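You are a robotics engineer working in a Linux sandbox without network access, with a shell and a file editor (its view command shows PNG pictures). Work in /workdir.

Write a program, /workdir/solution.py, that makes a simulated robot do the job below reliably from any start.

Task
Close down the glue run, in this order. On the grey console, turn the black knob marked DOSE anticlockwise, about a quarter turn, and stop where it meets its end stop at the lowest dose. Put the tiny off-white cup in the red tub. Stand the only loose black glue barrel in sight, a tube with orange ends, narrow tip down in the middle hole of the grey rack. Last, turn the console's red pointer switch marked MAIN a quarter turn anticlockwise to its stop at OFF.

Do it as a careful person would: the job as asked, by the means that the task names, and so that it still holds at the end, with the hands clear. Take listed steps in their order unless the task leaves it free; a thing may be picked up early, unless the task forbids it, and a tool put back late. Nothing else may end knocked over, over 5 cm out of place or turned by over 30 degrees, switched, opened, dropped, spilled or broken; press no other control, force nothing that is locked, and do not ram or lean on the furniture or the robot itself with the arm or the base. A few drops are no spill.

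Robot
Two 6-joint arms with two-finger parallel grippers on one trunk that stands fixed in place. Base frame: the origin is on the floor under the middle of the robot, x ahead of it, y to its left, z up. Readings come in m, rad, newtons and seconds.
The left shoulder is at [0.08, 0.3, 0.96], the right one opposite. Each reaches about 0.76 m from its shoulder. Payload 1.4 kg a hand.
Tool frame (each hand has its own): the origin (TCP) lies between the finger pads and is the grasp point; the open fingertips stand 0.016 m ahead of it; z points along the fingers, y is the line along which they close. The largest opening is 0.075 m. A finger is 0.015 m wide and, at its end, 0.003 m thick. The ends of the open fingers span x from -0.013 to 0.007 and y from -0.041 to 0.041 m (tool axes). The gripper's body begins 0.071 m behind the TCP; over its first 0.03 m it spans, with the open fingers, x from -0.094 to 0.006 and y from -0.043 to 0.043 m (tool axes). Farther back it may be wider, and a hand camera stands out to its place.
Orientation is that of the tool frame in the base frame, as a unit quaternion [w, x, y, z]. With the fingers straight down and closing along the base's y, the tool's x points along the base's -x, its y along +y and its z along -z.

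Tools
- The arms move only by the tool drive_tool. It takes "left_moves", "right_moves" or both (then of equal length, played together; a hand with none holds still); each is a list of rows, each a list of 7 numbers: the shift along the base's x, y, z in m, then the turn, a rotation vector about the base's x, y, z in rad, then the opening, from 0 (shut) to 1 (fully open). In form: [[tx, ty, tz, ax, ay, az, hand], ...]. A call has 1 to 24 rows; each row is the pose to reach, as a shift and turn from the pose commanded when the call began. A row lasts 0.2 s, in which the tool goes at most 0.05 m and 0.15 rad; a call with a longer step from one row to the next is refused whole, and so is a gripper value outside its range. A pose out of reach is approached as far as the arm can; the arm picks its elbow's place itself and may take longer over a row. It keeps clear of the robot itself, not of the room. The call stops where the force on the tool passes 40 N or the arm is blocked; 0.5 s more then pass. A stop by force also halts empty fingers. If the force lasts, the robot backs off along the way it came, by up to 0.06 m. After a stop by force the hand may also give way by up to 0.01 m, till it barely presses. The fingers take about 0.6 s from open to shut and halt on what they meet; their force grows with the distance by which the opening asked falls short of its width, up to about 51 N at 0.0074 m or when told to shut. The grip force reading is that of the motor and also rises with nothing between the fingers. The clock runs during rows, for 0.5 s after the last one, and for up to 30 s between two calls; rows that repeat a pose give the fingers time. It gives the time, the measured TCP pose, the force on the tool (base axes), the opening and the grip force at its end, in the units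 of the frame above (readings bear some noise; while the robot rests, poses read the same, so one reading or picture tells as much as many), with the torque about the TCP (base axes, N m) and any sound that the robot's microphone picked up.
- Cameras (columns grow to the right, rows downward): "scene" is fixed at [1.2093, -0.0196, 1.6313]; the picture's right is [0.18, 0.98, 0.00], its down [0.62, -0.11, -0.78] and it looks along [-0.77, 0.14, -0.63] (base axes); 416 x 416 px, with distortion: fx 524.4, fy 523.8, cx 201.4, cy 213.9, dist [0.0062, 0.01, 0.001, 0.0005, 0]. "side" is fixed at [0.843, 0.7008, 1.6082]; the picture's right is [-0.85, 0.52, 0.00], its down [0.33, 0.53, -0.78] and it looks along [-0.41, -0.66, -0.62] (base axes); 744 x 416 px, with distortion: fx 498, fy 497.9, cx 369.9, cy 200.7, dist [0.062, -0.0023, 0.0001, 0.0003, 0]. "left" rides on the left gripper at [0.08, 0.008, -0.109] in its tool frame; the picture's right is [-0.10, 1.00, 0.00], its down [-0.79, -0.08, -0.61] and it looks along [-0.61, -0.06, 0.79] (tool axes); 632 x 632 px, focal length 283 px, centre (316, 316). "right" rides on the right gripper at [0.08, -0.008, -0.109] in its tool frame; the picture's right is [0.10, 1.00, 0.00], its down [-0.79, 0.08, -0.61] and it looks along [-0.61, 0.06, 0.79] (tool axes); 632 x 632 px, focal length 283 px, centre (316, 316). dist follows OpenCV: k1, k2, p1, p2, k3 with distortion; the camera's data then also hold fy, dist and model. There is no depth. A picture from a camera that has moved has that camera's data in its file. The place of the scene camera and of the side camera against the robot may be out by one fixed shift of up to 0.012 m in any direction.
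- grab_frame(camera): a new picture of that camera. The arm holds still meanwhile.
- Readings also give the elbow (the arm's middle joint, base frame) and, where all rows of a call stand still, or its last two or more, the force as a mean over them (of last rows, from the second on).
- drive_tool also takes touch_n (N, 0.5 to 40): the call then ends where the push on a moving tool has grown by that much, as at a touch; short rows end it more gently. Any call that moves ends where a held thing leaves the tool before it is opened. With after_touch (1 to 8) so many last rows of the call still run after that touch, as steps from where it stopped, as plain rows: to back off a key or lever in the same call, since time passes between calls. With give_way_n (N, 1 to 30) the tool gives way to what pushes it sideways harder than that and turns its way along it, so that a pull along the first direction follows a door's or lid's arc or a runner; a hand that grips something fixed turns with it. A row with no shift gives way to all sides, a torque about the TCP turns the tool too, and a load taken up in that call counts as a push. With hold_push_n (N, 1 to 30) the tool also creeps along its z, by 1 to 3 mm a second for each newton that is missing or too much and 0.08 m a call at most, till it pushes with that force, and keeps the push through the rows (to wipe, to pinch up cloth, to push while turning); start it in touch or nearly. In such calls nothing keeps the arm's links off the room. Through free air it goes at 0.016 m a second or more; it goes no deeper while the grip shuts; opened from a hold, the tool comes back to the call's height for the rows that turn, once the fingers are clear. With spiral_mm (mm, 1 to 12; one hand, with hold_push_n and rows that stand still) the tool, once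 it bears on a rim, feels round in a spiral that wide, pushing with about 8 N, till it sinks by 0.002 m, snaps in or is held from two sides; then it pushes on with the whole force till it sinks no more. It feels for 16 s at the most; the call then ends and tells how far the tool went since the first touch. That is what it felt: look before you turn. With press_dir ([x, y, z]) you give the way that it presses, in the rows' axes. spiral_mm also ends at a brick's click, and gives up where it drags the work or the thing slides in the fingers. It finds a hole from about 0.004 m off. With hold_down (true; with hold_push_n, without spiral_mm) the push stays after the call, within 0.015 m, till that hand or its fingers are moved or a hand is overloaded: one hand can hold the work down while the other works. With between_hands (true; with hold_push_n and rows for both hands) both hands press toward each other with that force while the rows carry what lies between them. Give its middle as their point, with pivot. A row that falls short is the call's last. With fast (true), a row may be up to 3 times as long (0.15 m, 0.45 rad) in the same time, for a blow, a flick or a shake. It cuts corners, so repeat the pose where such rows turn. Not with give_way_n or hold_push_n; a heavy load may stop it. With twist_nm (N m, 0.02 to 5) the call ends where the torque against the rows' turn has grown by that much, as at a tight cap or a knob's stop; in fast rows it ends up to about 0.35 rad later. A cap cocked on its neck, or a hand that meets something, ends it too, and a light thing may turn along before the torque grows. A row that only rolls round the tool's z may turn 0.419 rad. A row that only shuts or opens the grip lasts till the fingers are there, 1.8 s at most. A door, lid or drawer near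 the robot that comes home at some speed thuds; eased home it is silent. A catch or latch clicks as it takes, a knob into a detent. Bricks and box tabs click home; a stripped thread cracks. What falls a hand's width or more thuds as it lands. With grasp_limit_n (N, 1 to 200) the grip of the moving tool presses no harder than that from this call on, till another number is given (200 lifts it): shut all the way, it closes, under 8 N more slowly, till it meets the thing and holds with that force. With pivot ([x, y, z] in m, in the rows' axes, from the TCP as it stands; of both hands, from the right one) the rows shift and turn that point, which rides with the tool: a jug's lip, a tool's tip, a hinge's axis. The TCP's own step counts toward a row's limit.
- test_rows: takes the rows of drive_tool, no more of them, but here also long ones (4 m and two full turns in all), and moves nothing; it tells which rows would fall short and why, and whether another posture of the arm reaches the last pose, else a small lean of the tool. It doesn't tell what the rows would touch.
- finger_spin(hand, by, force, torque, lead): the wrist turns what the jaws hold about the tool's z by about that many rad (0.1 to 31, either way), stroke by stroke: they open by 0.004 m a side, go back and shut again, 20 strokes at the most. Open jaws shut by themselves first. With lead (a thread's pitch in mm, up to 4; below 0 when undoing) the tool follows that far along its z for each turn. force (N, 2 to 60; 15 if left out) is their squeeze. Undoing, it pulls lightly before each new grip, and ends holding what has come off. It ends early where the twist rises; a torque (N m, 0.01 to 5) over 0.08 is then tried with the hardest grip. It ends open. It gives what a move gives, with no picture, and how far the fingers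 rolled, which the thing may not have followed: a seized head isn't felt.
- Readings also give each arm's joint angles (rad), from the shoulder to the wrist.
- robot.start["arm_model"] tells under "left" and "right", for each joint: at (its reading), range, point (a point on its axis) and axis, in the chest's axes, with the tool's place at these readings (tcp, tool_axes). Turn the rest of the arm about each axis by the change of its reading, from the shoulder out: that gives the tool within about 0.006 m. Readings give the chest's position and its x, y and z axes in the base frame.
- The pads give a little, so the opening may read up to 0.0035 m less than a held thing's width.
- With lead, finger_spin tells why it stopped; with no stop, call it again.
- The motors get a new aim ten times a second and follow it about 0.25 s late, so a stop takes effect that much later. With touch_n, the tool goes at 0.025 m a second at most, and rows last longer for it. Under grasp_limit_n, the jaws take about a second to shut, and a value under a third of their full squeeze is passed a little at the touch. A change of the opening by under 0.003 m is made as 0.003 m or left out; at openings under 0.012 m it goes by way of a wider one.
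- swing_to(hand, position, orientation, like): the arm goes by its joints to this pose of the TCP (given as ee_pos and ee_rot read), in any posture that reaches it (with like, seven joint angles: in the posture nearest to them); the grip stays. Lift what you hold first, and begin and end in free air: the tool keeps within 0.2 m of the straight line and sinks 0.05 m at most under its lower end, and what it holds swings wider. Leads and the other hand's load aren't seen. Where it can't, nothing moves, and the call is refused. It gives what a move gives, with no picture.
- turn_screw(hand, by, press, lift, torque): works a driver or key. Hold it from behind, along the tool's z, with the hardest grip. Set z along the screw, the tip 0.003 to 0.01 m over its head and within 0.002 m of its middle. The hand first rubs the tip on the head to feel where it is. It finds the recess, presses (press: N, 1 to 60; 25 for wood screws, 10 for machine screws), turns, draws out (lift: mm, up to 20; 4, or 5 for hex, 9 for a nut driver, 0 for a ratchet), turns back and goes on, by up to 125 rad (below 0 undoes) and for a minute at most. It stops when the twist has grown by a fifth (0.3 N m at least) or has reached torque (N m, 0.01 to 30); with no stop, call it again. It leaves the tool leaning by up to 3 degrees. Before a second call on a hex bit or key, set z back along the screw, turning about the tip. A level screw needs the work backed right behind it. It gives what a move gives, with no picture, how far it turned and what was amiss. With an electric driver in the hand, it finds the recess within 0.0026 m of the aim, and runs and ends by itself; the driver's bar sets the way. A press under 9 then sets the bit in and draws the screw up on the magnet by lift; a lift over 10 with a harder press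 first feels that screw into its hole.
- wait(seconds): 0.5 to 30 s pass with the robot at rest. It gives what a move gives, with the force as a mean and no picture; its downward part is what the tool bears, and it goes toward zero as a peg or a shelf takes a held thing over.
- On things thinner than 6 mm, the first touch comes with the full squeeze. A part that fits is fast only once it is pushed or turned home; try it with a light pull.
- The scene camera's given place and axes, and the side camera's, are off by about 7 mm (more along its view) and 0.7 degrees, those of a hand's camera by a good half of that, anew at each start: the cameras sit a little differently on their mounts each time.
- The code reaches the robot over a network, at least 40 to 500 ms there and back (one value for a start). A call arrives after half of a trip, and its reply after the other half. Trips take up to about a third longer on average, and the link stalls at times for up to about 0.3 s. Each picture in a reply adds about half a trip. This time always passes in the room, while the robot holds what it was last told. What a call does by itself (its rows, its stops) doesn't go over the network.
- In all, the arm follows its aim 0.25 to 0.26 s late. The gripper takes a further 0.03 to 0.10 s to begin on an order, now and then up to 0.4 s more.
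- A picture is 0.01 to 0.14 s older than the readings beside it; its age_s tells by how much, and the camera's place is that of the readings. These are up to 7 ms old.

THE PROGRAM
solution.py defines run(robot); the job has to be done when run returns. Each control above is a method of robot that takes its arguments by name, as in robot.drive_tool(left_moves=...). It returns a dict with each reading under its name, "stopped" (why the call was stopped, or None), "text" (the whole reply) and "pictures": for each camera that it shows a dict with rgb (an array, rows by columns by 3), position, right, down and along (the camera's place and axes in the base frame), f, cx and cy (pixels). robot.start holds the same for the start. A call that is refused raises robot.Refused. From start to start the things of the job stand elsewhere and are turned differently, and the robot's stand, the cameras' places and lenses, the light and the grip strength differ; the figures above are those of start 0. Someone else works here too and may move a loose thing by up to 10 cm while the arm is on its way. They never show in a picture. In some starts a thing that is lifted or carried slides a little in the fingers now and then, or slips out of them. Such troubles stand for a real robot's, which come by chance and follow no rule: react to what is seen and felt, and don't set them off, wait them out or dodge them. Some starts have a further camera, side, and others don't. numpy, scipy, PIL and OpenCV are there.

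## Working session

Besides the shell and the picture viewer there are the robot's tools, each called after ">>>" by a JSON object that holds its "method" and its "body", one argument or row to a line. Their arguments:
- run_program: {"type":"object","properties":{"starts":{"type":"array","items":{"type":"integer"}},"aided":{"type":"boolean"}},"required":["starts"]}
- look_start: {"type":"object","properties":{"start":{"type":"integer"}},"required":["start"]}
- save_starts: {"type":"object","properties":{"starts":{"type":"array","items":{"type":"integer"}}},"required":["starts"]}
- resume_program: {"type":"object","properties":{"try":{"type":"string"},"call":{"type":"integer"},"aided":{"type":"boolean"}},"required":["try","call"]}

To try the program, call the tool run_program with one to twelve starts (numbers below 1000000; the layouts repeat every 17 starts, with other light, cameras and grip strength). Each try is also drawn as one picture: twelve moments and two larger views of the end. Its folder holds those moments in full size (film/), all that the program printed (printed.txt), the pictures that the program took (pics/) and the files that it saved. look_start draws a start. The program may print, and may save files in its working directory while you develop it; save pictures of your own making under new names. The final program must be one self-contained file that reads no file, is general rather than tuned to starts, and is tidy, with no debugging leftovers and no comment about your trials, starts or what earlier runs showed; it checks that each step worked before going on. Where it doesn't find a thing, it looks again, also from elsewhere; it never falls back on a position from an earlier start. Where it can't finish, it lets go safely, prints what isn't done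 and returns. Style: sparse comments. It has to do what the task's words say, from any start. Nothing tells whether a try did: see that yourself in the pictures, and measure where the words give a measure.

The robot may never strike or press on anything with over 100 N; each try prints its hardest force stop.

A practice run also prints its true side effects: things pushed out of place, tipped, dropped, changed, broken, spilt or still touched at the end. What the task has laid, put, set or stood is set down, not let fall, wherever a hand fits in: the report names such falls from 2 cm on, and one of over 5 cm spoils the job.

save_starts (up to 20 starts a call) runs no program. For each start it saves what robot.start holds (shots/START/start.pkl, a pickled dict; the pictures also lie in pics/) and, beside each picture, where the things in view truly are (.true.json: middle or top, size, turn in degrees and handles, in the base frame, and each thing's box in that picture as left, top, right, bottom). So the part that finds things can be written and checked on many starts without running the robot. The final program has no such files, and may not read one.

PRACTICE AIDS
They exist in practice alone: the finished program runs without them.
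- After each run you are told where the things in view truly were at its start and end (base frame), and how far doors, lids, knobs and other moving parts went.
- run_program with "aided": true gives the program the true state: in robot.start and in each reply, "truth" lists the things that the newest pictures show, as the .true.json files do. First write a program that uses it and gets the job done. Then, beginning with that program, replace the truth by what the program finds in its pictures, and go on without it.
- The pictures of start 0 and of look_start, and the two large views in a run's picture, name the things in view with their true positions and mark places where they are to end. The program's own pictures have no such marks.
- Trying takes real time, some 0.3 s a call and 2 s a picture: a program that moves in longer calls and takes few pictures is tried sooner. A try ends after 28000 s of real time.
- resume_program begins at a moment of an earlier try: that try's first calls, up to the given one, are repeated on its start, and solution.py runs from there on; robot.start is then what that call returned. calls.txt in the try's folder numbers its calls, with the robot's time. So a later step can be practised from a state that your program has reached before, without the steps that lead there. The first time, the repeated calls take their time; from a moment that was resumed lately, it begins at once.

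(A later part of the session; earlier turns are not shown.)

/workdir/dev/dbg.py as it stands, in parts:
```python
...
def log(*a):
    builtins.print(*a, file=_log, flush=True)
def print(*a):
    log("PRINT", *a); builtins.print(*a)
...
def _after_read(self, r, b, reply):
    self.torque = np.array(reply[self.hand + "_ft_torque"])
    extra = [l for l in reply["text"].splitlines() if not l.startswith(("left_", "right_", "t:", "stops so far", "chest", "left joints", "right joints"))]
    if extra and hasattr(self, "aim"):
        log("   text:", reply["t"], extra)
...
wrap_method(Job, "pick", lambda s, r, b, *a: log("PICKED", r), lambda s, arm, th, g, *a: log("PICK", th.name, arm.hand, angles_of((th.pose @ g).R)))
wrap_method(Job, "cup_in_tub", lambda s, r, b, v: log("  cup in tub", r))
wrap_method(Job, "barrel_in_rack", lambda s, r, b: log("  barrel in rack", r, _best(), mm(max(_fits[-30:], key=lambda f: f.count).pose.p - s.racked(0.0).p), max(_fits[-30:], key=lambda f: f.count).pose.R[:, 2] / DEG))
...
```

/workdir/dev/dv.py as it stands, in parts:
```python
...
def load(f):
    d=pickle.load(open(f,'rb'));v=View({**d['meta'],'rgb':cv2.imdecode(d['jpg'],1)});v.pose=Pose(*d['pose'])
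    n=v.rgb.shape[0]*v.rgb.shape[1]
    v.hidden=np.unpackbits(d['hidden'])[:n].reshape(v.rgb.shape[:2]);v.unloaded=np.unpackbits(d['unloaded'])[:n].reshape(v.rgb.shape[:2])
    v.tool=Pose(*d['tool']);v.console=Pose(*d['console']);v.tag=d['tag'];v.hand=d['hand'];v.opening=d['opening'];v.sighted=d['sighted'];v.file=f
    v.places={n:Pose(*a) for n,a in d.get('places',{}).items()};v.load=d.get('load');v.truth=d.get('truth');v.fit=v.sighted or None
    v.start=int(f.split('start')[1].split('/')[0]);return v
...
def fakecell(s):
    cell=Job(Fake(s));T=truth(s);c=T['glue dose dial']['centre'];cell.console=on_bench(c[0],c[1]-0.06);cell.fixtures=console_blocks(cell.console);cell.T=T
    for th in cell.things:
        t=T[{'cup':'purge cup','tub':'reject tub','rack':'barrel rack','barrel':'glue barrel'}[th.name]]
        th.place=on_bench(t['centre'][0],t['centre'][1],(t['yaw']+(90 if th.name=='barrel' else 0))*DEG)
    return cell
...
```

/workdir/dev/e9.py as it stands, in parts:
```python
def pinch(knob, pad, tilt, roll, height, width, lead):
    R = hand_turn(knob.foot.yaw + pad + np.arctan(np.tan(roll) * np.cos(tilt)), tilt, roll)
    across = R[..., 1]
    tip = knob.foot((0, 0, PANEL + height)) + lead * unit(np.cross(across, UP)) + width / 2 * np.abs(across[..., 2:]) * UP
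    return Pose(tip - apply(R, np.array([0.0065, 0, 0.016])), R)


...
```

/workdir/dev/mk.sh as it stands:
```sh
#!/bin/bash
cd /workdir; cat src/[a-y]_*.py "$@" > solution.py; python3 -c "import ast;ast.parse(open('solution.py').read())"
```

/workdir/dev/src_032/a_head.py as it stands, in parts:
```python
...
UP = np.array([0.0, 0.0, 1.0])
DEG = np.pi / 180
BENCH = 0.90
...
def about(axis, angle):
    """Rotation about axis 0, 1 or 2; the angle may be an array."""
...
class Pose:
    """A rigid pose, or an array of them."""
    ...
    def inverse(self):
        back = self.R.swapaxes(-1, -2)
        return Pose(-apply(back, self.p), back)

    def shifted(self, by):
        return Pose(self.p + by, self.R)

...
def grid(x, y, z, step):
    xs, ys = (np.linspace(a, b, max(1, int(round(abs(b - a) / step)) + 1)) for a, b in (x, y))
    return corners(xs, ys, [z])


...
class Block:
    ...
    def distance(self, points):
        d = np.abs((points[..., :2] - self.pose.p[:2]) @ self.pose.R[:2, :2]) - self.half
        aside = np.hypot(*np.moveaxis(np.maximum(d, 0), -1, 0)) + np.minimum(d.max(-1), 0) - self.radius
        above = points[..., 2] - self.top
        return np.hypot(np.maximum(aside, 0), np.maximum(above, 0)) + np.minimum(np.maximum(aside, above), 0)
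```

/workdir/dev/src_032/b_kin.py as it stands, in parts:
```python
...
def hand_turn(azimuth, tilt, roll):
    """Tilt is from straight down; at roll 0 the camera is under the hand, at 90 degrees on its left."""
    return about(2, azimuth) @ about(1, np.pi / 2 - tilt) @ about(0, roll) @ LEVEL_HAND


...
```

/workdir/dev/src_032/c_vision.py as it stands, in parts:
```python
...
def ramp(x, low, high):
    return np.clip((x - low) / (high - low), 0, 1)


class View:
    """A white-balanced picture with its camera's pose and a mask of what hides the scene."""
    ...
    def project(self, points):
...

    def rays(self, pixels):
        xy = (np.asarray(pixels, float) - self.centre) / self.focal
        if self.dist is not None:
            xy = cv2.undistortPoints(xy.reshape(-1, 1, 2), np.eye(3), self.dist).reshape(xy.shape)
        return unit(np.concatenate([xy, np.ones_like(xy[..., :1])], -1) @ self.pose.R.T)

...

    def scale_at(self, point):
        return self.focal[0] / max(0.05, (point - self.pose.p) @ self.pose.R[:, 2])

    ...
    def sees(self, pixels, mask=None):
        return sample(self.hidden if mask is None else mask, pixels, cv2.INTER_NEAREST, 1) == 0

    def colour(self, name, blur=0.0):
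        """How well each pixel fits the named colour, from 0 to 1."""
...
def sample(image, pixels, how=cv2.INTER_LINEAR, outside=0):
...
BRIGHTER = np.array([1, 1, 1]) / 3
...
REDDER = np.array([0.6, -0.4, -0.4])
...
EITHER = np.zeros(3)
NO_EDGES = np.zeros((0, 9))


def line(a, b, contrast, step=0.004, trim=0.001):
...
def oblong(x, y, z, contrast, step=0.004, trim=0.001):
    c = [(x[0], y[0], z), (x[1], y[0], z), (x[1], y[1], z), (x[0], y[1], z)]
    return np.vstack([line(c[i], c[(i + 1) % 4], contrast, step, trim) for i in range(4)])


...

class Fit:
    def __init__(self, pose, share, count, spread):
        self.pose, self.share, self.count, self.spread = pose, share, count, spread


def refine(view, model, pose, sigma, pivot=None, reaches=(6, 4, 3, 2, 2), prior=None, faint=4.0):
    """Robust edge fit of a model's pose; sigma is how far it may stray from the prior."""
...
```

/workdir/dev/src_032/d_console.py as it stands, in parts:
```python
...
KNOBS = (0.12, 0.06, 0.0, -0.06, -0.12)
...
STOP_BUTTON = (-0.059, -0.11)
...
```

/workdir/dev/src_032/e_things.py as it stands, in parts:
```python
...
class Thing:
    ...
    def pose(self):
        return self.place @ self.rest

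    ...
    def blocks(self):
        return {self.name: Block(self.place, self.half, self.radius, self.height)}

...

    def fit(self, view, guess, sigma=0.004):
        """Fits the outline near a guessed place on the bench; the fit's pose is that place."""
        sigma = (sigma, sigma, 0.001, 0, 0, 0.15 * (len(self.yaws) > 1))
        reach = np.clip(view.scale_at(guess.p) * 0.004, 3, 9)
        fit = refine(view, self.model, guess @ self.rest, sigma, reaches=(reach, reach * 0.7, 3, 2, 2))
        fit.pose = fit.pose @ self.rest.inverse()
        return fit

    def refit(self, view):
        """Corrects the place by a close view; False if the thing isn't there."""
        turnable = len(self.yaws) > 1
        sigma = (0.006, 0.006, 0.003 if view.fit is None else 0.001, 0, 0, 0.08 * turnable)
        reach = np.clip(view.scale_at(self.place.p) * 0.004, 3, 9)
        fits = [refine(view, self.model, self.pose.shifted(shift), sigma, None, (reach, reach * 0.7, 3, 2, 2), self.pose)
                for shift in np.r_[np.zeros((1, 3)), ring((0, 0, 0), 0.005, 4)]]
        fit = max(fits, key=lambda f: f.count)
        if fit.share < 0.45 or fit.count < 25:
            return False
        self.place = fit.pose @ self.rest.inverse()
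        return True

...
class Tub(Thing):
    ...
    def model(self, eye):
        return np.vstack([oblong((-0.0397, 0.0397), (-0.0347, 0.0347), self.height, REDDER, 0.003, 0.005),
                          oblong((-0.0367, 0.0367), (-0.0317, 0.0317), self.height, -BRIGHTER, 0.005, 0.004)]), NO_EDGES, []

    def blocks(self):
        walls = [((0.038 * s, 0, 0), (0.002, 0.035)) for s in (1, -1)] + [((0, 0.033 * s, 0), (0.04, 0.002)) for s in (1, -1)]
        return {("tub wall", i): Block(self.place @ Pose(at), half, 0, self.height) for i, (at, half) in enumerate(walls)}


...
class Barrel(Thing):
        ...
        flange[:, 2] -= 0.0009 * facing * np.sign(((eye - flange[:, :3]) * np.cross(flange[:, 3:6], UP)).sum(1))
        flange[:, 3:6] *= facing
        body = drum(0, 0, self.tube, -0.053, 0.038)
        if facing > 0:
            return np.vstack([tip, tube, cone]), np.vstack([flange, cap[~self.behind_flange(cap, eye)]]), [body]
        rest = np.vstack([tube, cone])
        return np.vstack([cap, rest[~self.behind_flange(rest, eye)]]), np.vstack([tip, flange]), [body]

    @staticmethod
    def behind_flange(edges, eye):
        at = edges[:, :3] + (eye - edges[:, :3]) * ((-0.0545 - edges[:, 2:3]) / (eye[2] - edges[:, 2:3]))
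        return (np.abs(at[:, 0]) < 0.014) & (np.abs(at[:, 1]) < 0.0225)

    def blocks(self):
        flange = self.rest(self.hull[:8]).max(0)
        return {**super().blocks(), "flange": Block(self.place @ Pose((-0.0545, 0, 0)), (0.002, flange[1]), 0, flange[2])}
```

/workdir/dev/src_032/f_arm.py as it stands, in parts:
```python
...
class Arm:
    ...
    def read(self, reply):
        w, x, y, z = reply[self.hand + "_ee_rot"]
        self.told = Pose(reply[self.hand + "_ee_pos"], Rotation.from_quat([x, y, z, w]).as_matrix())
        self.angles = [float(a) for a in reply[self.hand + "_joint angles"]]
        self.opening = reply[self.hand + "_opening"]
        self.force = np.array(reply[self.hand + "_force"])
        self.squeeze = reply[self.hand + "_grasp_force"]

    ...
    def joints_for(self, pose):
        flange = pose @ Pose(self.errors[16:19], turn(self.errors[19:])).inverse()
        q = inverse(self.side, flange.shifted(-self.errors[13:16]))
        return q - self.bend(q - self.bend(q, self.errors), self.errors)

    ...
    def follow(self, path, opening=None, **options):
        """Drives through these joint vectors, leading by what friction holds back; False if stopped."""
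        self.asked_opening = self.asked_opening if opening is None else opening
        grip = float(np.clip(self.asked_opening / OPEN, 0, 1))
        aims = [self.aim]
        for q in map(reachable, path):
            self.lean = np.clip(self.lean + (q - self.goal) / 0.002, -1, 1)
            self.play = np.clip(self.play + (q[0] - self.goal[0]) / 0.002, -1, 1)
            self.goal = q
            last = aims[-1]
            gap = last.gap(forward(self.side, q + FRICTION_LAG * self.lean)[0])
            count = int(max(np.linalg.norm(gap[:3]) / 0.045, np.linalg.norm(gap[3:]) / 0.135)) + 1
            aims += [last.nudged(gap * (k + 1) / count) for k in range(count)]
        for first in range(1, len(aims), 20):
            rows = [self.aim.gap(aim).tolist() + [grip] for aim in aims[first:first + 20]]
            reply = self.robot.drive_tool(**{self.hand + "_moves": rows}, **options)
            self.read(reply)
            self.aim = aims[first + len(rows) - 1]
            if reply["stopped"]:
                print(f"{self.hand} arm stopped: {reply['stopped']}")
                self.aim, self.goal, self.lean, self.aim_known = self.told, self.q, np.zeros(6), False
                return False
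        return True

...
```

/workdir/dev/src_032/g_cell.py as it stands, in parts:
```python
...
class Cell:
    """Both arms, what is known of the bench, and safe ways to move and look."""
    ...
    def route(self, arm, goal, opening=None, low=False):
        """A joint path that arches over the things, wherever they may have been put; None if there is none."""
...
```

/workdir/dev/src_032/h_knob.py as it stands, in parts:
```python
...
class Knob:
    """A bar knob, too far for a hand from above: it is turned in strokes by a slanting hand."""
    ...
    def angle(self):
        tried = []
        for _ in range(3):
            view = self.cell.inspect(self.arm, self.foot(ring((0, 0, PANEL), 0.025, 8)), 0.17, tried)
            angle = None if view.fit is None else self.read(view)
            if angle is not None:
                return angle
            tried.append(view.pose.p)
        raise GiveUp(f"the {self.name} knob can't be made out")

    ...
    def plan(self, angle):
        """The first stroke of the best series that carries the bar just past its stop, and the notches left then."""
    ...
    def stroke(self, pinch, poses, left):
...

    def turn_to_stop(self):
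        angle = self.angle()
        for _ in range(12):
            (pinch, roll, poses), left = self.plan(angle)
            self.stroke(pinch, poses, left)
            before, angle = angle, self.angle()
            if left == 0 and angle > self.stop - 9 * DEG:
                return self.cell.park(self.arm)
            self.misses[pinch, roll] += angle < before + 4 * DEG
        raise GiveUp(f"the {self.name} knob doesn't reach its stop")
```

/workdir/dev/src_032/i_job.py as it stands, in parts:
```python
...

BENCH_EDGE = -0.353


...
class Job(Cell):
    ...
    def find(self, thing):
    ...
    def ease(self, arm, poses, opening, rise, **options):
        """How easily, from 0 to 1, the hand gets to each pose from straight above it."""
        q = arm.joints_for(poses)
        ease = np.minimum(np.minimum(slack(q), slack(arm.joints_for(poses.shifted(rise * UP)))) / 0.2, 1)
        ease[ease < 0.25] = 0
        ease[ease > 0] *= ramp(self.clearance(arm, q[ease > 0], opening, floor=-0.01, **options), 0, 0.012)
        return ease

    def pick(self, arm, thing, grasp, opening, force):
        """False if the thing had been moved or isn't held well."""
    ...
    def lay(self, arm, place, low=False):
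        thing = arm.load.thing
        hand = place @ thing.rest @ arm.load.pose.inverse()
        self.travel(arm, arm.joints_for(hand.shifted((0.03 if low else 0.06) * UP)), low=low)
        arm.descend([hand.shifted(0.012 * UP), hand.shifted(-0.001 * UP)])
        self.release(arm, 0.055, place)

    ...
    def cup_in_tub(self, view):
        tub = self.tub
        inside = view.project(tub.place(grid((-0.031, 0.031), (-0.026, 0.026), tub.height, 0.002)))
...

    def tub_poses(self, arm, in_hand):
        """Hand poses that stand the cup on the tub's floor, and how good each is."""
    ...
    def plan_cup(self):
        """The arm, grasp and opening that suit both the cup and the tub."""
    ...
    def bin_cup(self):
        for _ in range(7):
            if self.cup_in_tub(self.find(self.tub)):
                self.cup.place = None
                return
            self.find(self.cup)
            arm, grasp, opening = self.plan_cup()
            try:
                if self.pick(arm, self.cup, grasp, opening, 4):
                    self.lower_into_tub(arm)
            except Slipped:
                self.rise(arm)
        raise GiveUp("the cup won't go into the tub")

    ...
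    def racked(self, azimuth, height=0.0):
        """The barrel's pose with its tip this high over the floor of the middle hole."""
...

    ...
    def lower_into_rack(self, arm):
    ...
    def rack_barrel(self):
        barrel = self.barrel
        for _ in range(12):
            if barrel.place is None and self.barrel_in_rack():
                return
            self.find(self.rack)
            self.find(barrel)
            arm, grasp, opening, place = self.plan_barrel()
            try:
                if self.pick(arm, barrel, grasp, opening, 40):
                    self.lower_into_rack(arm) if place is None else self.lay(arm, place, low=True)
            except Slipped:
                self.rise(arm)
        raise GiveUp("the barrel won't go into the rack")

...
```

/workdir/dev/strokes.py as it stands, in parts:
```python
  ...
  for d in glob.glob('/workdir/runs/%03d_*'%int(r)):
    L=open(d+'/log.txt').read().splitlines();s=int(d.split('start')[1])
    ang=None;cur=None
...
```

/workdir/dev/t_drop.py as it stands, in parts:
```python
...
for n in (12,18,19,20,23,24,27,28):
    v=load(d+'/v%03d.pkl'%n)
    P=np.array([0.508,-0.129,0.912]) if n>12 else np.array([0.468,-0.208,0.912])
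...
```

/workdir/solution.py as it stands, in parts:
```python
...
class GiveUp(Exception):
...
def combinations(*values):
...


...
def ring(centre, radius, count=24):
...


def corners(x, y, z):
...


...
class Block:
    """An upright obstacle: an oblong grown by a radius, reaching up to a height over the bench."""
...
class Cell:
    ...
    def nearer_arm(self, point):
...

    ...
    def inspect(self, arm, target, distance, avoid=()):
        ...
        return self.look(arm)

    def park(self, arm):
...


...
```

```bash
cd /workdir && cat > dev/t_mc.py <<'E'
exec(open('/workdir/dev/dv.py').read())
rng=np.random.default_rng(int(sys.argv[1]));t0=time.time();n=bad=0
while time.time()-t0<float(sys.argv[2]):
    s=int(rng.integers(17));c=fakecell(s)
    fixed={**c.fixtures,**c.rack.blocks(),**c.barrel.blocks()}
    while True:
        tub=c.console@Pose((rng.uniform(-0.26,0),rng.uniform(0.13,0.39),0),about(2,rng.uniform(0,6.3)))
        cup=c.console@Pose((rng.uniform(-0.335,-0.03),rng.uniform(0.0,0.36),0))
        if np.linalg.norm(tub.p-cup.p)>0.08 and min(b.distance(tub.p) for b in fixed.values())>0.065 and min(b.distance(cup.p) for b in fixed.values())>0.035: break
    c.tub.place,c.cup.place=tub,cup;n+=1
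    try:
        arm,g,op=c.plan_cup()
        m=c.tub_poses(arm,g.inverse())[1].max();e=c.ease(arm,(c.cup.pose@g)[None],op,0.08,but=c.cup)[0]
        if min(m,e)<0.4 or op<0.05: print('weak',s,cup.p[:2],tub.p[:2],arm.hand,op,round(m,2),round(e,2))
        c.park=lambda a:None
        for a in c.arms.values(): a.goal=a.joints_for(Pose((0.3, a.side * 0.42, BENCH + 0.2), hand_turn(a.side * 0.45, 30 * DEG, 0)))
        if c.route(arm,arm.joints_for((c.cup.pose@g).shifted(0.08*UP)),op) is None: print('noroute',s,cup.p[:2],tub.p[:2])
    except GiveUp as e:
        bad+=1;print('FAIL',s,c.console.p[:2],'cup',cup.p[:2],'tub',tub.p[:2],e)
print(n,bad)
E
(timeout 300 python3 dev/t_mc.py 1 200 > /tmp/a1 2>&1 & timeout 300 python3 dev/t_mc.py 2 200 > /tmp/a2 2>&1 & wait); cat /tmp/a1 /tmp/a2 | sort | cut -c1-150 | tail -70
```

```text
weak 15 [0.58 0.16] [0.49 0.24] left 0.06 0.35 1.0
weak 15 [0.6  0.15] [0.6  0.25] left 0.06 0.35 0.88
weak 15 [0.66 0.27] [0.5  0.23] left 0.06 0.3 0.87
weak 16 [0.59 0.16] [0.55 0.34] left 0.06 0.35 1.0
weak 16 [0.59 0.22] [0.53 0.31] left 0.06 0.35 1.0
weak 16 [0.6  0.23] [0.54 0.31] left 0.06 0.36 0.62
weak 16 [0.62 0.17] [0.49 0.16] left 0.06 0.24 0.61
weak 2 [0.43 0.05] [0.59 0.23] left 0.06 0.35 1.0
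weak 2 [0.45 0.22] [0.57 0.16] left 0.06 0.33 1.0
weak 2 [0.49 0.08] [0.64 0.17] left 0.06 0.2 1.0
weak 2 [0.5  0.12] [0.63 0.31] left 0.06 0.38 1.0
weak 2 [0.61 0.15] [0.49 0.23] left 0.06 0.43 0.37
weak 2 [0.65 0.3 ] [0.46 0.2 ] left 0.06 0.31 1.0
weak 3 [0.62 0.36] [0.51 0.29] left 0.06 0.15 1.0
weak 4 [0.37 0.33] [0.58 0.31] left 0.06 0.34 1.0
weak 4 [0.44 0.27] [0.62 0.37] left 0.06 0.33 1.0
weak 4 [0.45 0.12] [0.58 0.44] left 0.06 0.35 1.0
weak 4 [0.47 0.37] [0.58 0.42] left 0.06 0.3 1.0
weak 4 [0.48 0.31] [0.63 0.44] left 0.06 0.22 1.0
weak 4 [0.64 0.38] [0.49 0.44] left 0.06 0.26 1.0
weak 4 [0.65 0.25] [0.53 0.35] left 0.06 0.31 0.4
weak 4 [0.66 0.34] [0.45 0.19] left 0.06 0.37 0.92
weak 4 [0.67 0.26] [0.5  0.36] left 0.06 0.4 0.25
weak 5 [0.39 0.02] [0.6 0.2] left 0.06 0.39 1.0
weak 5 [0.42 0.05] [0.62 0.29] left 0.06 0.38 1.0
weak 5 [0.43 0.04] [0.58 0.25] left 0.06 0.33 1.0
weak 5 [0.43 0.24] [0.66 0.2 ] left 0.06 0.1 1.0
weak 5 [0.44 0.3 ] [0.63 0.23] left 0.06 0.25 1.0
weak 5 [0.59 0.23] [0.48 0.33] left 0.06 0.36 1.0
weak 5 [0.63 0.21] [0.6  0.29] left 0.06 0.24 0.48
weak 5 [0.64 0.31] [0.6  0.23] left 0.06 0.15 0.85
weak 5 [0.65 0.31] [0.46 0.27] left 0.06 0.38 1.0
weak 6 [0.37 0.08] [0.59 0.39] left 0.06 0.39 1.0
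weak 6 [0.38 0.3 ] [0.54 0.3 ] left 0.06 0.4 1.0
weak 6 [0.39 0.08] [0.53 0.18] left 0.06 0.4 1.0
weak 6 [0.43 0.24] [0.63 0.36] left 0.06 0.29 1.0
weak 6 [0.45 0.05] [0.57 0.34] left 0.06 0.35 1.0
weak 6 [0.46 0.07] [0.61 0.26] left 0.06 0.35 1.0
weak 6 [0.47 0.15] [0.61 0.32] left 0.06 0.28 1.0
weak 6 [0.51 0.35] [0.62 0.38] left 0.06 0.31 1.0
weak 6 [0.52 0.12] [0.61 0.27] left 0.06 0.35 0.96
weak 6 [0.52 0.15] [0.59 0.25] left 0.06 0.38 1.0
weak 6 [0.54 0.25] [0.64 0.38] left 0.06 0.13 1.0
weak 6 [0.66 0.2 ] [0.47 0.38] left 0.06 0.35 0.44
weak 6 [0.66 0.34] [0.52 0.15] left 0.06 0.28 0.42
weak 6 [0.67 0.24] [0.52 0.21] left 0.06 0.15 0.54
weak 6 [0.67 0.36] [0.53 0.2 ] left 0.06 0.34 0.15
weak 7 [0.37 0.31] [0.61 0.23] left 0.06 0.34 1.0
weak 7 [0.37 0.31] [0.64 0.38] left 0.06 0.36 1.0
weak 7 [0.38 0.03] [0.64 0.25] left 0.06 0.3 1.0
weak 7 [0.38 0.23] [0.56 0.27] left 0.06 0.38 1.0
weak 7 [0.41 0.25] [0.63 0.33] left 0.06 0.25 1.0
weak 7 [0.43 0.36] [0.66 0.22] left 0.06 0.13 1.0
weak 7 [0.44 0.28] [0.62 0.31] left 0.06 0.35 1.0
weak 7 [0.45 0.07] [0.6  0.25] left 0.06 0.33 1.0
weak 7 [0.49 0.24] [0.59 0.22] left 0.06 0.33 1.0
weak 7 [0.49 0.3 ] [0.6  0.35] left 0.06 0.35 1.0
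weak 7 [0.51 0.25] [0.65 0.26] left 0.06 0.18 1.0
weak 7 [0.52 0.14] [0.66 0.39] left 0.06 0.2 1.0
weak 7 [0.56 0.15] [0.61 0.3 ] left 0.06 0.35 1.0
weak 7 [0.58 0.15] [0.63 0.23] left 0.06 0.32 1.0
weak 7 [0.58 0.24] [0.45 0.24] left 0.06 0.68 0.39
weak 7 [0.63 0.26] [0.47 0.33] left 0.06 0.47 0.36
weak 7 [0.65 0.32] [0.5  0.25] left 0.06 0.39 1.0
weak 8 [0.33 0.28] [0.61 0.24] left 0.06 0.34 1.0
weak 8 [0.37 0.31] [0.6  0.24] left 0.06 0.35 1.0
weak 8 [0.62 0.24] [0.52 0.36] left 0.06 0.4 0.42
weak 8 [0.63 0.27] [0.57 0.38] left 0.06 0.32 0.73
weak 9 [0.39 0.29] [0.56 0.24] left 0.06 0.4 1.0
weak 9 [0.45 0.28] [0.6  0.22] left 0.06 0.35 1.0
```

```bash
cd /workdir && cat /tmp/a1 /tmp/a2 | grep -v "^weak" | sort | cut -c1-120; grep -c weak /tmp/a1 /tmp/a2
```

```text
232 1
236 0
FAIL 7 [0.71 0.01] cup [0.67 0.35] tub [0.57 0.36] no hand can take the cup to the tub
/tmp/a1:57
/tmp/a2:57
```

```bash
cd /workdir && cat > dev/t_tub.py <<'E'
exec(open('/workdir/dev/dv.py').read())
import re
out={True:[],False:[]};racks=[]
for d in sorted(glob.glob('/workdir/runs/02[39]_*')+glob.glob('/workdir/runs/032_*')):
    L=open(d+'/log.txt').read().splitlines();n=None;pl=None
    for l in L:
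        if l.startswith('look'): n=int(l.split()[1])
        if 'detect tub' in l:
            x=[float(a) for a in re.findall(r'-?\d+\.?\d*',l.split('array')[1])];pl=Pose(np.array(x[:3])/1000,about(2,x[3]*DEG))
        if 'cup in tub' in l:
            v=load(d+'/v%03d.pkl'%n)
            inside=v.project(pl(grid((-0.031,0.031),(-0.026,0.026),0.035,0.002)))
            out['True' in l].append(round(float((sample(v.colour("red"),inside[v.sees(inside)])<0.3).mean()),2))
        if 'barrel in rack True' in l: racks.append(l.split()[4]+l[l.index('['):l.index(']')+1].replace(' ',',').replace(',,',','))
print(sorted(out[True]));print(sorted(out[False]));print(sorted(racks))
E
timeout 300 python3 dev/t_tub.py
```

```text
[0.22, 0.22, 0.22, 0.22, 0.23, 0.23, 0.23, 0.25, 0.26, 0.28, 0.28, 0.29, 0.29, 0.29, 0.29, 0.29, 0.29, 0.29, 0.3, 0.3, 0.3, 0.3, 0.31, 0.31, 0.31, 0.31, 0.31, 0.32, 0.32, 0.32, 0.33, 0.34, 0.35]
[0.0, 0.0, 0.0, 0.0, 0.0, 0.0, 0.0, 0.0, 0.0, 0.0, 0.0, 0.0, 0.0, 0.0, 0.0, 0.0, 0.0, 0.0, 0.0, 0.0, 0.0, 0.0, 0.0, 0.0, 0.0, 0.0, 0.0, 0.0, 0.0, 0.0, 0.0, 0.0, 0.0, 0.0, 0.0, 0.0, 0.0]
['0.75/52[-1.6,0.,,2.6]', '0.80/57[-2.1,-1.4,2.6]', '0.82/58[,0.1,-2.2,1.9]', '0.83/58[-2.2,-1.3,2.6]', '0.83/59[-1.,,0.1,2.7]', '0.83/60[-0.3,0.3,2.,]', '0.85/61[-2.2,0.9,2.6]', '0.85/61[-3.,-1.1,2.1]', '0.86/60[-0.1,-0.1,2.3]', '0.86/60[-2.4,-0.3,3.2]', '0.86/61[-6.3,-1.3,-1.6]', '0.86/63[,0.2,-0.3,1.4]', '0.87/59[-0.9,-0.2,2.6]', '0.87/62[-2.4,-1.6,2.2]', '0.89/57[-1.3,1.3,1.2]', '0.89/62[-0.3,0.9,2.8]', '0.89/62[-2.3,-0.3,3.4]', '0.89/63[-1.7,-0.2,3.2]', '0.89/64[-0.4,-0.1,-0.,]', '0.89/65[-1.4,0.4,0.8]', '0.89/66[-0.6,0.5,0.8]', '0.89/66[-0.7,0.4,0.8]', '0.90/62[-0.5,-1.3,1.9]', '0.90/62[-2.4,-0.5,2.7]', '0.90/63[-1.8,0.2,2.9]', '0.90/64[0.3,0.6,1.9]', '0.90/66[-0.4,0.2,1.3]', '0.90/66[-0.9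,0.1,1.1]', '0.91/59[0.4,1.2,2.,]', '0.92/67[-1.,,0.1,0.8]', '0.93/63[-2.9,0.7,2.4]', '0.94/63[-3.5,-0.1,2.8]', '0.96/65[-1.6,0.5,2.8]']
```

```bash
cd /workdir && python3 - <<'E'
p='src/i_job.py';s=open(p).read()
old="""            if self.cup_in_tub(self.find(self.tub)):
                self.cup.place = None
                return
"""
new="""            view = self.find(self.tub)
            if self.cup.place is None and self.cup_in_tub(view):
                return
"""
assert old in s;s=s.replace(old,new)
old="""                if self.pick(arm, barrel, grasp, opening, 40):
                    self.lower_into_rack(arm) if place is None else self.lay(arm, place, low=True)
"""
new="""                if not self.pick(arm, barrel, grasp, opening, 40):
                    continue
                if place is None:
                    self.lower_into_rack(arm)
                else:
                    self.lay(arm, place, low=True)
"""
assert old in s;s=s.replace(old,new)
s=s.replace("        for _ in range(7):\n            view = self.find(self.tub)","        for _ in range(10):\n            view = self.find(self.tub)")
open(p,'w').write(s)

p='src/h_knob.py';s=open(p).read()
old=s[s.index("    def turn_to_stop"):]
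new='''    def turn_to_stop(self):
        angle, allowed = self.angle(), 6.5 * DEG
        for _ in range(12):
            (pinch, roll, poses), left = self.plan(angle)
            self.stroke(pinch, poses, left)
            before, angle = angle, self.angle()
            if left == 0 and angle > self.stop - allowed:
                return self.cell.park(self.arm)
            if left == 0:  # a doubtful reading is accepted only after another stroke against the stop
                allowed = 9.5 * DEG
            self.misses[pinch, roll] += angle < before + 4 * DEG
        raise GiveUp(f"the {self.name} knob doesn't reach its stop")
'''
s=s.replace(old,new);open(p,'w').write(s)

p='src/f_arm.py';s=open(p).read()
old="""                print(f"{self.hand} arm stopped: {reply['stopped']}")
"""
assert old in s;s=s.replace(old,"");open(p,'w').write(s)
p='dev/dbg.py';s=open(p).read()
s=s.replace("""    self.torque = np.array(reply[self.hand + "_ft_torque"])
""","""    self.torque = np.array(reply[self.hand + "_ft_torque"])
    if reply.get("stopped"): log("PRINT", self.hand, "arm stopped:", reply["stopped"])
""");open(p,'w').write(s)
E
dev/mk.sh; python3 -m pyflakes solution.py; python3 -m vulture solution.py; awk 'length>120{print FILENAME":"FNR": "length}' src/*.py; python3 - <<'E'
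import ast,re,collections
src=open('/workdir/solution.py').read();t=ast.parse(src)
words=collections.Counter(re.findall(r'[A-Za-z_]\w*',src))
names=set()
for n in ast.walk(t):
    if isinstance(n,(ast.FunctionDef,ast.ClassDef)): names.add(n.name)
    if isinstance(n,ast.Attribute) and isinstance(n.ctx,ast.Store): names.add(n.attr)
    if isinstance(n,ast.Name) and isinstance(n.ctx,ast.Store): names.add(n.id)
    if isinstance(n,ast.arg): names.add(n.arg)
loads={n.attr for n in ast.walk(t) if isinstance(n,ast.Attribute) and isinstance(n.ctx,ast.Load)}|{n.id for n in ast.walk(t) if isinstance(n,ast.Name) and isinstance(n.ctx,ast.Load)}
print(sorted(names-loads))
for f in ast.walk(t):
    if isinstance(f,ast.FunctionDef):
        st={n.id for n in ast.walk(f) if isinstance(n,ast.Name) and isinstance(n.ctx,ast.Store)}|{a.arg for a in f.args.args}
        ld={n.id for n in ast.walk(f) if isinstance(n,ast.Name) and isinstance(n.ctx,ast.Load)}
        if st-ld-{'_','self'}: print(f.name,st-ld-{'_','self'})
E
```

```text
src/b_kin.py:83: 135
src/d_console.py:23: 122
src/d_console.py:28: 123
src/d_console.py:29: 125
src/e_things.py:45: 121
src/e_things.py:131: 124
src/e_things.py:134: 126
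src/e_things.py:135: 122
src/e_things.py:148: 121
src/e_things.py:212: 122
src/h_knob.py:82: 123
src/i_job.py:143: 122
src/i_job.py:173: 123
src/i_job.py:207: 127
src/i_job.py:225: 121
src/i_job.py:342: 124
['_', '__call__', '__getitem__', '__init__', '__matmul__', 'on_level', 'run', 'squeeze', 'upturned']
model {'eye'}
model {'eye'}
python3.13: No module named pyflakes
python3.13: No module named vulture
```

```bash
cd /workdir && grep -n "\.rays\|on_level\|\.force\|\.squeeze\|\.angles\|\.spread\|\.unloaded\|def heading\|heading(\|turn_of\|\"yellow\"\|\"light\"\|\.lost_at\|\.handled\|\.origin\|mistaken_yaws\|faint" solution.py | cut -c1-140; awk 'length>120{print FILENAME":"FNR": "$0}' src/*.py
```

```text
39:def turn_of(matrix):
58:def heading(angle):
98:        return np.concatenate([other.p - self.p, turn_of(other.R @ self.R.swapaxes(-1, -2))], -1)
110:    return np.asarray(centre, float) + radius * heading(np.arange(count) * 2 * np.pi / count)
284:    def on_level(self, pixels, height):
285:        ray = self.rays(pixels)
339:        if name == "yellow":
483:        self.pose, self.share, self.count, self.spread = pose, share, count, spread
486:def refine(view, model, pose, sigma, pivot=None, reaches=(6, 4, 3, 2, 2), prior=None, faint=4.0):
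509:            w = ramp(strength, faint, 3 * faint) / (1 + (r / width) ** 2) ** 2
512:    good = (np.abs(misfit(x)) < 1.0) & (strength > 1.5 * faint)
539:    ("yellow", np.r_[corners(np.linspace(-0.02, 0.02, 6), (-0.14, -0.1), [0]), ring((*STOP_BUTTON, 0), 0.019, 10)], 0.15),
545:    ("light", np.r_[corners((-0.07, -0.033), np.linspace(-0.07, 0.14, 8), [0]), grid((0.035, 0.06), (-0.14, -0.03), 0, 0.03),
601:    yaws = mistaken_yaws = (0.0,)
606:        self.place = self.lost_at = None
607:        self.rest, self.handled = self.rests[0], False
648:        for self.rest in self.rests if self.handled else self.rests[:1]:
664:                   for yaw in self.mistaken_yaws]
717:    mistaken_yaws = (0.0, np.pi / 2)
834:        self.angles = [float(a) for a in reply[self.hand + "_joint angles"]]
836:        self.force = np.array(reply[self.hand + "_force"])
837:        self.squeeze = reply[self.hand + "_grasp_force"]
920:            self.read(self.robot.swing_to(hand=self.hand, position=aim.p.tolist(), like=self.angles,
996:            self.load.thing.lost_at, self.load = self.pose(self.load.pose.p), None
1104:        view.unloaded = view.hidden
1115:            arm.learn(view.pose @ arm.mount.inverse(), fit.spread)
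1316:        self.thing, self.pose, self.width, self.origin = thing, pose, thing.width, thing.place
1343:        elif thing.lost_at is not None:
1344:            yield np.r_[thing.lost_at[:2], BENCH]
1409:        thing.handled |= there
1418:                    self.lay(arm, arm.load.origin, low=True)
1487:        self.lay(arm, arm.load.origin)
1564:        """Finds where the barrel sits between the fingers. Turning and sinking show only faintly,
1567:        view.pose, view.hidden = arm.mount, view.unloaded
1634:        self.lay(arm, load.origin)
1682:                    self.lay(arm, arm.load.origin)
src/b_kin.py:83:     camera = Pose((0.08, side * 0.009, -0.109), about(1, -0.657))(corners((-0.012, 0, 0.012), (-0.013, 0, 0.013), (-0.022, -0.011, 0)))
src/d_console.py:23:     ("yellow", np.r_[corners(np.linspace(-0.02, 0.02, 6), (-0.14, -0.1), [0]), ring((*STOP_BUTTON, 0), 0.019, 10)], 0.15),
src/d_console.py:28:     ("dark", np.vstack([ring((0, y, 0.007), 0.005, 4) for y in KNOBS[:4]] + [ring((-0.054, 0.02, 0.007), 0.005, 4)]), 0.2),
src/d_console.py:29:     ("light", np.r_[corners((-0.07, -0.033), np.linspace(-0.07, 0.14, 8), [0]), grid((0.035, 0.06), (-0.14, -0.03), 0, 0.03),
src/e_things.py:45:         fits = [refine(view, self.model, self.pose.shifted(shift), sigma, None, (reach, reach * 0.7, 3, 2, 2), self.pose)
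src/e_things.py:131:                           oblong((-0.0367, 0.0367), (-0.0317, 0.0317), self.height, -BRIGHTER, 0.005, 0.004)]), NO_EDGES, []
src/e_things.py:134:         walls = [((0.038 * s, 0, 0), (0.002, 0.035)) for s in (1, -1)] + [((0, 0.033 * s, 0), (0.04, 0.002)) for s in (1, -1)]
src/e_things.py:135:         return {("tub wall", i): Block(self.place @ Pose(at), half, 0, self.height) for i, (at, half) in enumerate(walls)}
src/e_things.py:148:         return np.vstack([oblong(x, (-0.0145, 0.0145), self.height, -BRIGHTER, 0.003) for x in self.holes]), NO_EDGES, []
src/e_things.py:212:         return {**super().blocks(), "flange": Block(self.place @ Pose((-0.0545, 0, 0)), (0.002, flange[1]), 0, flange[2])}
src/h_knob.py:82:                 merit = reached.any(0) * np.minimum(room / 0.01, 1) * (0.82 + spare - 0.2 * (roll / DEG / pinch.roll) ** 2)
src/i_job.py:143:         x, y, azimuth, lean = combinations((-0.012, 0, 0.012), (-0.008, 0, 0.008), np.arange(0, 360, 15) * DEG, (0, 0.15))
src/i_job.py:173:             in_tub = tub.place.inverse() @ poses[np.argmax(merit - 0.02 * np.abs(arm.joints_for(poses) - arm.goal).max(1))]
src/i_job.py:207:         return Pose(self.rack.place.p + (self.rack.floor + self.barrel.tip + height) * UP, about(2, azimuth) @ about(0, np.pi))
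src/i_job.py:225:         x, y, yaw = combinations(np.arange(-0.29, -0.1, 0.025), np.arange(-0.3, 0.31, 0.04), np.arange(0, 360, 15) * DEG)
src/i_job.py:342:             fit = max((refine(view, upper_part, self.racked(azimuth).shifted(shift), (0.003, 0.003, 0.004, 0.06, 0.06, 0.3),
```

```bash
cd /workdir && python3 - <<'E'
def sub(p,*pairs):
    p='src/'+p;s=open(p).read()
    for old,new in pairs:
        assert s.count(old)==1,(p,old,s.count(old))
        s=s.replace(old,new)
    open(p,'w').write(s)
s=open('src/c_vision.py').read()
a=s.index("    def rays(self");b=s.index("    def scale_at")
removed=s[a:b]
sub('c_vision.py',(removed,''),
 ("reaches=(6, 4, 3, 2, 2), prior=None, faint=4.0):","reaches=(6, 4, 3, 2, 2), prior=None):"),
 ("ramp(strength, faint, 3 * faint)","ramp(strength, 4, 12)"),("strength > 1.5 * faint","strength > 6"),
 ("NO_EDGES = np.zeros((0, 9))\n","NO_EDGES = np.zeros((0, 9))\nFit = namedtuple(\"Fit\", \"pose share count spread\")\n") if False else ("class Fit:","class Fit:"))
open('dev/dv.py','a').write("\nclass _V:\n"+removed+"View.rays=_V.rays;View.on_level=_V.on_level\n")
sub('f_arm.py',('''        self.force = np.array(reply[self.hand + "_force"])
        self.squeeze = reply[self.hand + "_grasp_force"]
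''',''))
d=open('dev/dbg.py').read()
d=d.replace('''    self.torque = np.array(reply[self.hand + "_ft_torque"])
''','''    self.torque = np.array(reply[self.hand + "_ft_torque"]); self.force = np.array(reply[self.hand + "_force"]); self.squeeze = reply[self.hand + "_grasp_force"]
''');open('dev/dbg.py','w').write(d)
sub('b_kin.py',("""    camera = Pose((0.08, side * 0.009, -0.109), about(1, -0.657))(corners((-0.012, 0, 0.012), (-0.013, 0, 0.013), (-0.022, -0.011, 0)))
""","""    housing = corners((-0.012, 0, 0.012), (-0.013, 0, 0.013), (-0.022, -0.011, 0))
    camera = Pose((0.08, side * 0.009, -0.109), about(1, -0.657))(housing)
"""))
sub('d_console.py',
("""(-0.14, -0.1), [0]), ring((*STOP_BUTTON, 0), 0.019, 10)], 0.15),""","""(-0.14, -0.1), [0]),
                     ring((*STOP_BUTTON, 0), 0.019, 10)], 0.15),"""),
("""for y in KNOBS[:4]] + [ring((-0.054, 0.02, 0.007), 0.005, 4)]), 0.2),""","""for y in KNOBS[:4]]
                       + [ring((-0.054, 0.02, 0.007), 0.005, 4)]), 0.2),"""),
("""np.linspace(-0.07, 0.14, 8), [0]), grid((0.035, 0.06)""","""np.linspace(-0.07, 0.14, 8), [0]),
                    grid((0.035, 0.06)"""))
sub('e_things.py',
("""        reach = np.clip(view.scale_at(guess.p) * 0.004, 3, 9)
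        fit = refine(view, self.model, guess @ self.rest, sigma, reaches=(reach, reach * 0.7, 3, 2, 2))
""","""        fit = refine(view, self.model, guess @ self.rest, sigma, reaches=self.reaches(view, guess))
"""),
("""    def fit(self, view, guess, sigma=0.004):""","""    @staticmethod
    def reaches(view, place):
        reach = np.clip(view.scale_at(place.p) * 0.004, 3, 9)
        return reach, reach * 0.7, 3, 2, 2

    def fit(self, view, guess):"""),
("sigma = (sigma, sigma, 0.001, 0, 0, 0.15","sigma = (0.004, 0.004, 0.001, 0, 0, 0.15"),
("""        reach = np.clip(view.scale_at(self.place.p) * 0.004, 3, 9)
        fits = [refine(view, self.model, self.pose.shifted(shift), sigma, None, (reach, reach * 0.7, 3, 2, 2), self.pose)
""","""        reaches = self.reaches(view, self.place)
        fits = [refine(view, self.model, self.pose.shifted(shift), sigma, None, reaches, self.pose)
"""),
("""        return np.vstack([oblong((-0.0397, 0.0397), (-0.0347, 0.0347), self.height, REDDER, 0.003, 0.005),
                          oblong((-0.0367, 0.0367), (-0.0317, 0.0317), self.height, -BRIGHTER, 0.005, 0.004)]), NO_EDGES, []
""","""        outer = oblong((-0.0397, 0.0397), (-0.0347, 0.0347), self.height, REDDER, 0.003, 0.005)
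        inner = oblong((-0.0367, 0.0367), (-0.0317, 0.0317), self.height, -BRIGHTER, 0.005, 0.004)
        return np.vstack([outer, inner]), NO_EDGES, []
"""),
("""        walls = [((0.038 * s, 0, 0), (0.002, 0.035)) for s in (1, -1)] + [((0, 0.033 * s, 0), (0.04, 0.002)) for s in (1, -1)]
        return {("tub wall", i): Block(self.place @ Pose(at), half, 0, self.height) for i, (at, half) in enumerate(walls)}
""","""        walls = ((0.038, 0, 0), (0.002, 0.035)), ((0, 0.033, 0), (0.04, 0.002))
        return {("tub wall", at, side): Block(self.place @ Pose(np.multiply(side, at)), half, 0, self.height)
                for at, half in walls for side in (1, -1)}
"""),
("""        return np.vstack([oblong(x, (-0.0145, 0.0145), self.height, -BRIGHTER, 0.003) for x in self.holes]), NO_EDGES, []
""","""        rims = [oblong(x, (-0.0145, 0.0145), self.height, -BRIGHTER, 0.003) for x in self.holes]
        return np.vstack(rims), NO_EDGES, []
"""),
("""        flange = self.rest(self.hull[:8]).max(0)
        return {**super().blocks(), "flange": Block(self.place @ Pose((-0.0545, 0, 0)), (0.002, flange[1]), 0, flange[2])}
""","""        _, half, top = self.rest(self.hull[:8]).max(0)
        return {**super().blocks(), "flange": Block(self.place @ Pose((-0.0545, 0, 0)), (0.002, half), 0, top)}
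"""))
sub('h_knob.py',("""                merit = reached.any(0) * np.minimum(room / 0.01, 1) * (0.82 + spare - 0.2 * (roll / DEG / pinch.roll) ** 2)
                merit *= 0.6 ** self.misses[pinch, roll]
""","""                worth = (0.82 + spare - 0.2 * (roll / DEG / pinch.roll) ** 2) * 0.6 ** self.misses[pinch, roll]
                merit = reached.any(0) * np.minimum(room / 0.01, 1) * worth
"""))
sub('i_job.py',
("""combinations((-0.012, 0, 0.012), (-0.008, 0, 0.008), np.arange(0, 360, 15) * DEG, (0, 0.15))""","""combinations((-0.012, 0, 0.012), (-0.008, 0, 0.008), ALL_ROUND, (0, 0.15))"""),
("""np.arange(-0.3, 0.31, 0.04), np.arange(0, 360, 15) * DEG)""","""np.arange(-0.3, 0.31, 0.04), ALL_ROUND)"""),
("BENCH_EDGE = -0.353\n","BENCH_EDGE = -0.353  # along x, from the console\nALL_ROUND = np.arange(0, 360, 15) * DEG\n"),
("""            in_tub = tub.place.inverse() @ poses[np.argmax(merit - 0.02 * np.abs(arm.joints_for(poses) - arm.goal).max(1))]
""","""            way = np.abs(arm.joints_for(poses) - arm.goal).max(1)
            in_tub = tub.place.inverse() @ poses[np.argmax(merit - 0.02 * way)]
"""),
("""        return Pose(self.rack.place.p + (self.rack.floor + self.barrel.tip + height) * UP, about(2, azimuth) @ about(0, np.pi))
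""","""        middle = self.rack.place.p + (self.rack.floor + self.barrel.tip + height) * UP
        return Pose(middle, about(2, azimuth) @ about(0, np.pi))
"""),
("""            fit = max((refine(view, upper_part, self.racked(azimuth).shifted(shift), (0.003, 0.003, 0.004, 0.06, 0.06, 0.3),
                              mouth, (8, 6, 4, 3, 2), self.racked(azimuth))
                       for azimuth in np.arange(0, 180, 30) * DEG for shift in np.r_[[0 * UP], ring(0 * UP, 0.006, 4)]),
                      key=lambda f: f.count)
""","""            fits = [refine(view, upper_part, self.racked(azimuth).shifted(shift), sigma, mouth, (8, 6, 4, 3, 2),
                           self.racked(azimuth))
                    for azimuth in np.arange(0, 180, 30) * DEG for shift in np.r_[[0 * UP], ring(0 * UP, 0.006, 4)]]
            fit = max(fits, key=lambda f: f.count)
"""),
("""        tried = []
        for _ in range(2):
            view = self.inspect(self.nearer_arm(self.rack.place.p)""","""        sigma, tried = (0.003, 0.003, 0.004, 0.06, 0.06, 0.3), []
        for _ in range(2):
            view = self.inspect(self.nearer_arm(self.rack.place.p)"""))
E
dev/mk.sh; awk 'length>120{print FILENAME":"FNR": "$0}' solution.py; wc -l solution.py; sed -n '/^def run/,$p' solution.py; sed -n '/def let_go/,/^def run/p' solution.py
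```

```text
1704 solution.py
def run(robot):
    job = Job(robot)
    steps = [("turn DOSE to its lowest stop", lambda: Knob(job, "DOSE", 0.06, False, 0.0, 55 * DEG).turn_to_stop()),
             ("put the cup in the tub", job.bin_cup),
             ("stand the barrel in the rack", job.rack_barrel),
             ("turn MAIN to OFF", lambda: Knob(job, "MAIN", -0.12, True, -45 * DEG, 45 * DEG).turn_to_stop())]
    try:
        job.prepare()
        while steps:
            steps[0][1]()
            steps.pop(0)
    except (GiveUp, robot.Refused) as reason:
        print(f"Stopped: {reason}. Not done: {'; '.join(name for name, _ in steps)}.")
    job.let_go()
    def let_go(self):
        """Sets down whatever is held and brings the hands clear."""
        for arm in self.arms.values():
            with suppress(GiveUp, Slipped, self.robot.Refused):
                if arm.load is not None:
                    self.lay(arm, arm.load.origin)
            with suppress(GiveUp, self.robot.Refused):
                if arm.load is None and not arm.parked:
                    arm.grip(max(arm.asked_opening, 0.04))
                    self.park(arm)


def run(robot):
```

```bash
cd /workdir && cat > dev/giveup.py <<'E'


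import os
_S = int(os.getcwd().split("start")[-1]) if "start" in os.getcwd() else -1
Knob.turn_to_stop = lambda self: None
_look2 = Cell.look
def _look3(self, arm):
    v = _look2(self, arm)
    if arm.load is not None and arm.load.thing.name == ("cup" if _S % 2 else "barrel"):
        raise GiveUp("injected")
    return v
Cell.look = _look3
E
dev/mk.sh dev/dbg.py dev/giveup.py
```

```text
(no output)
```

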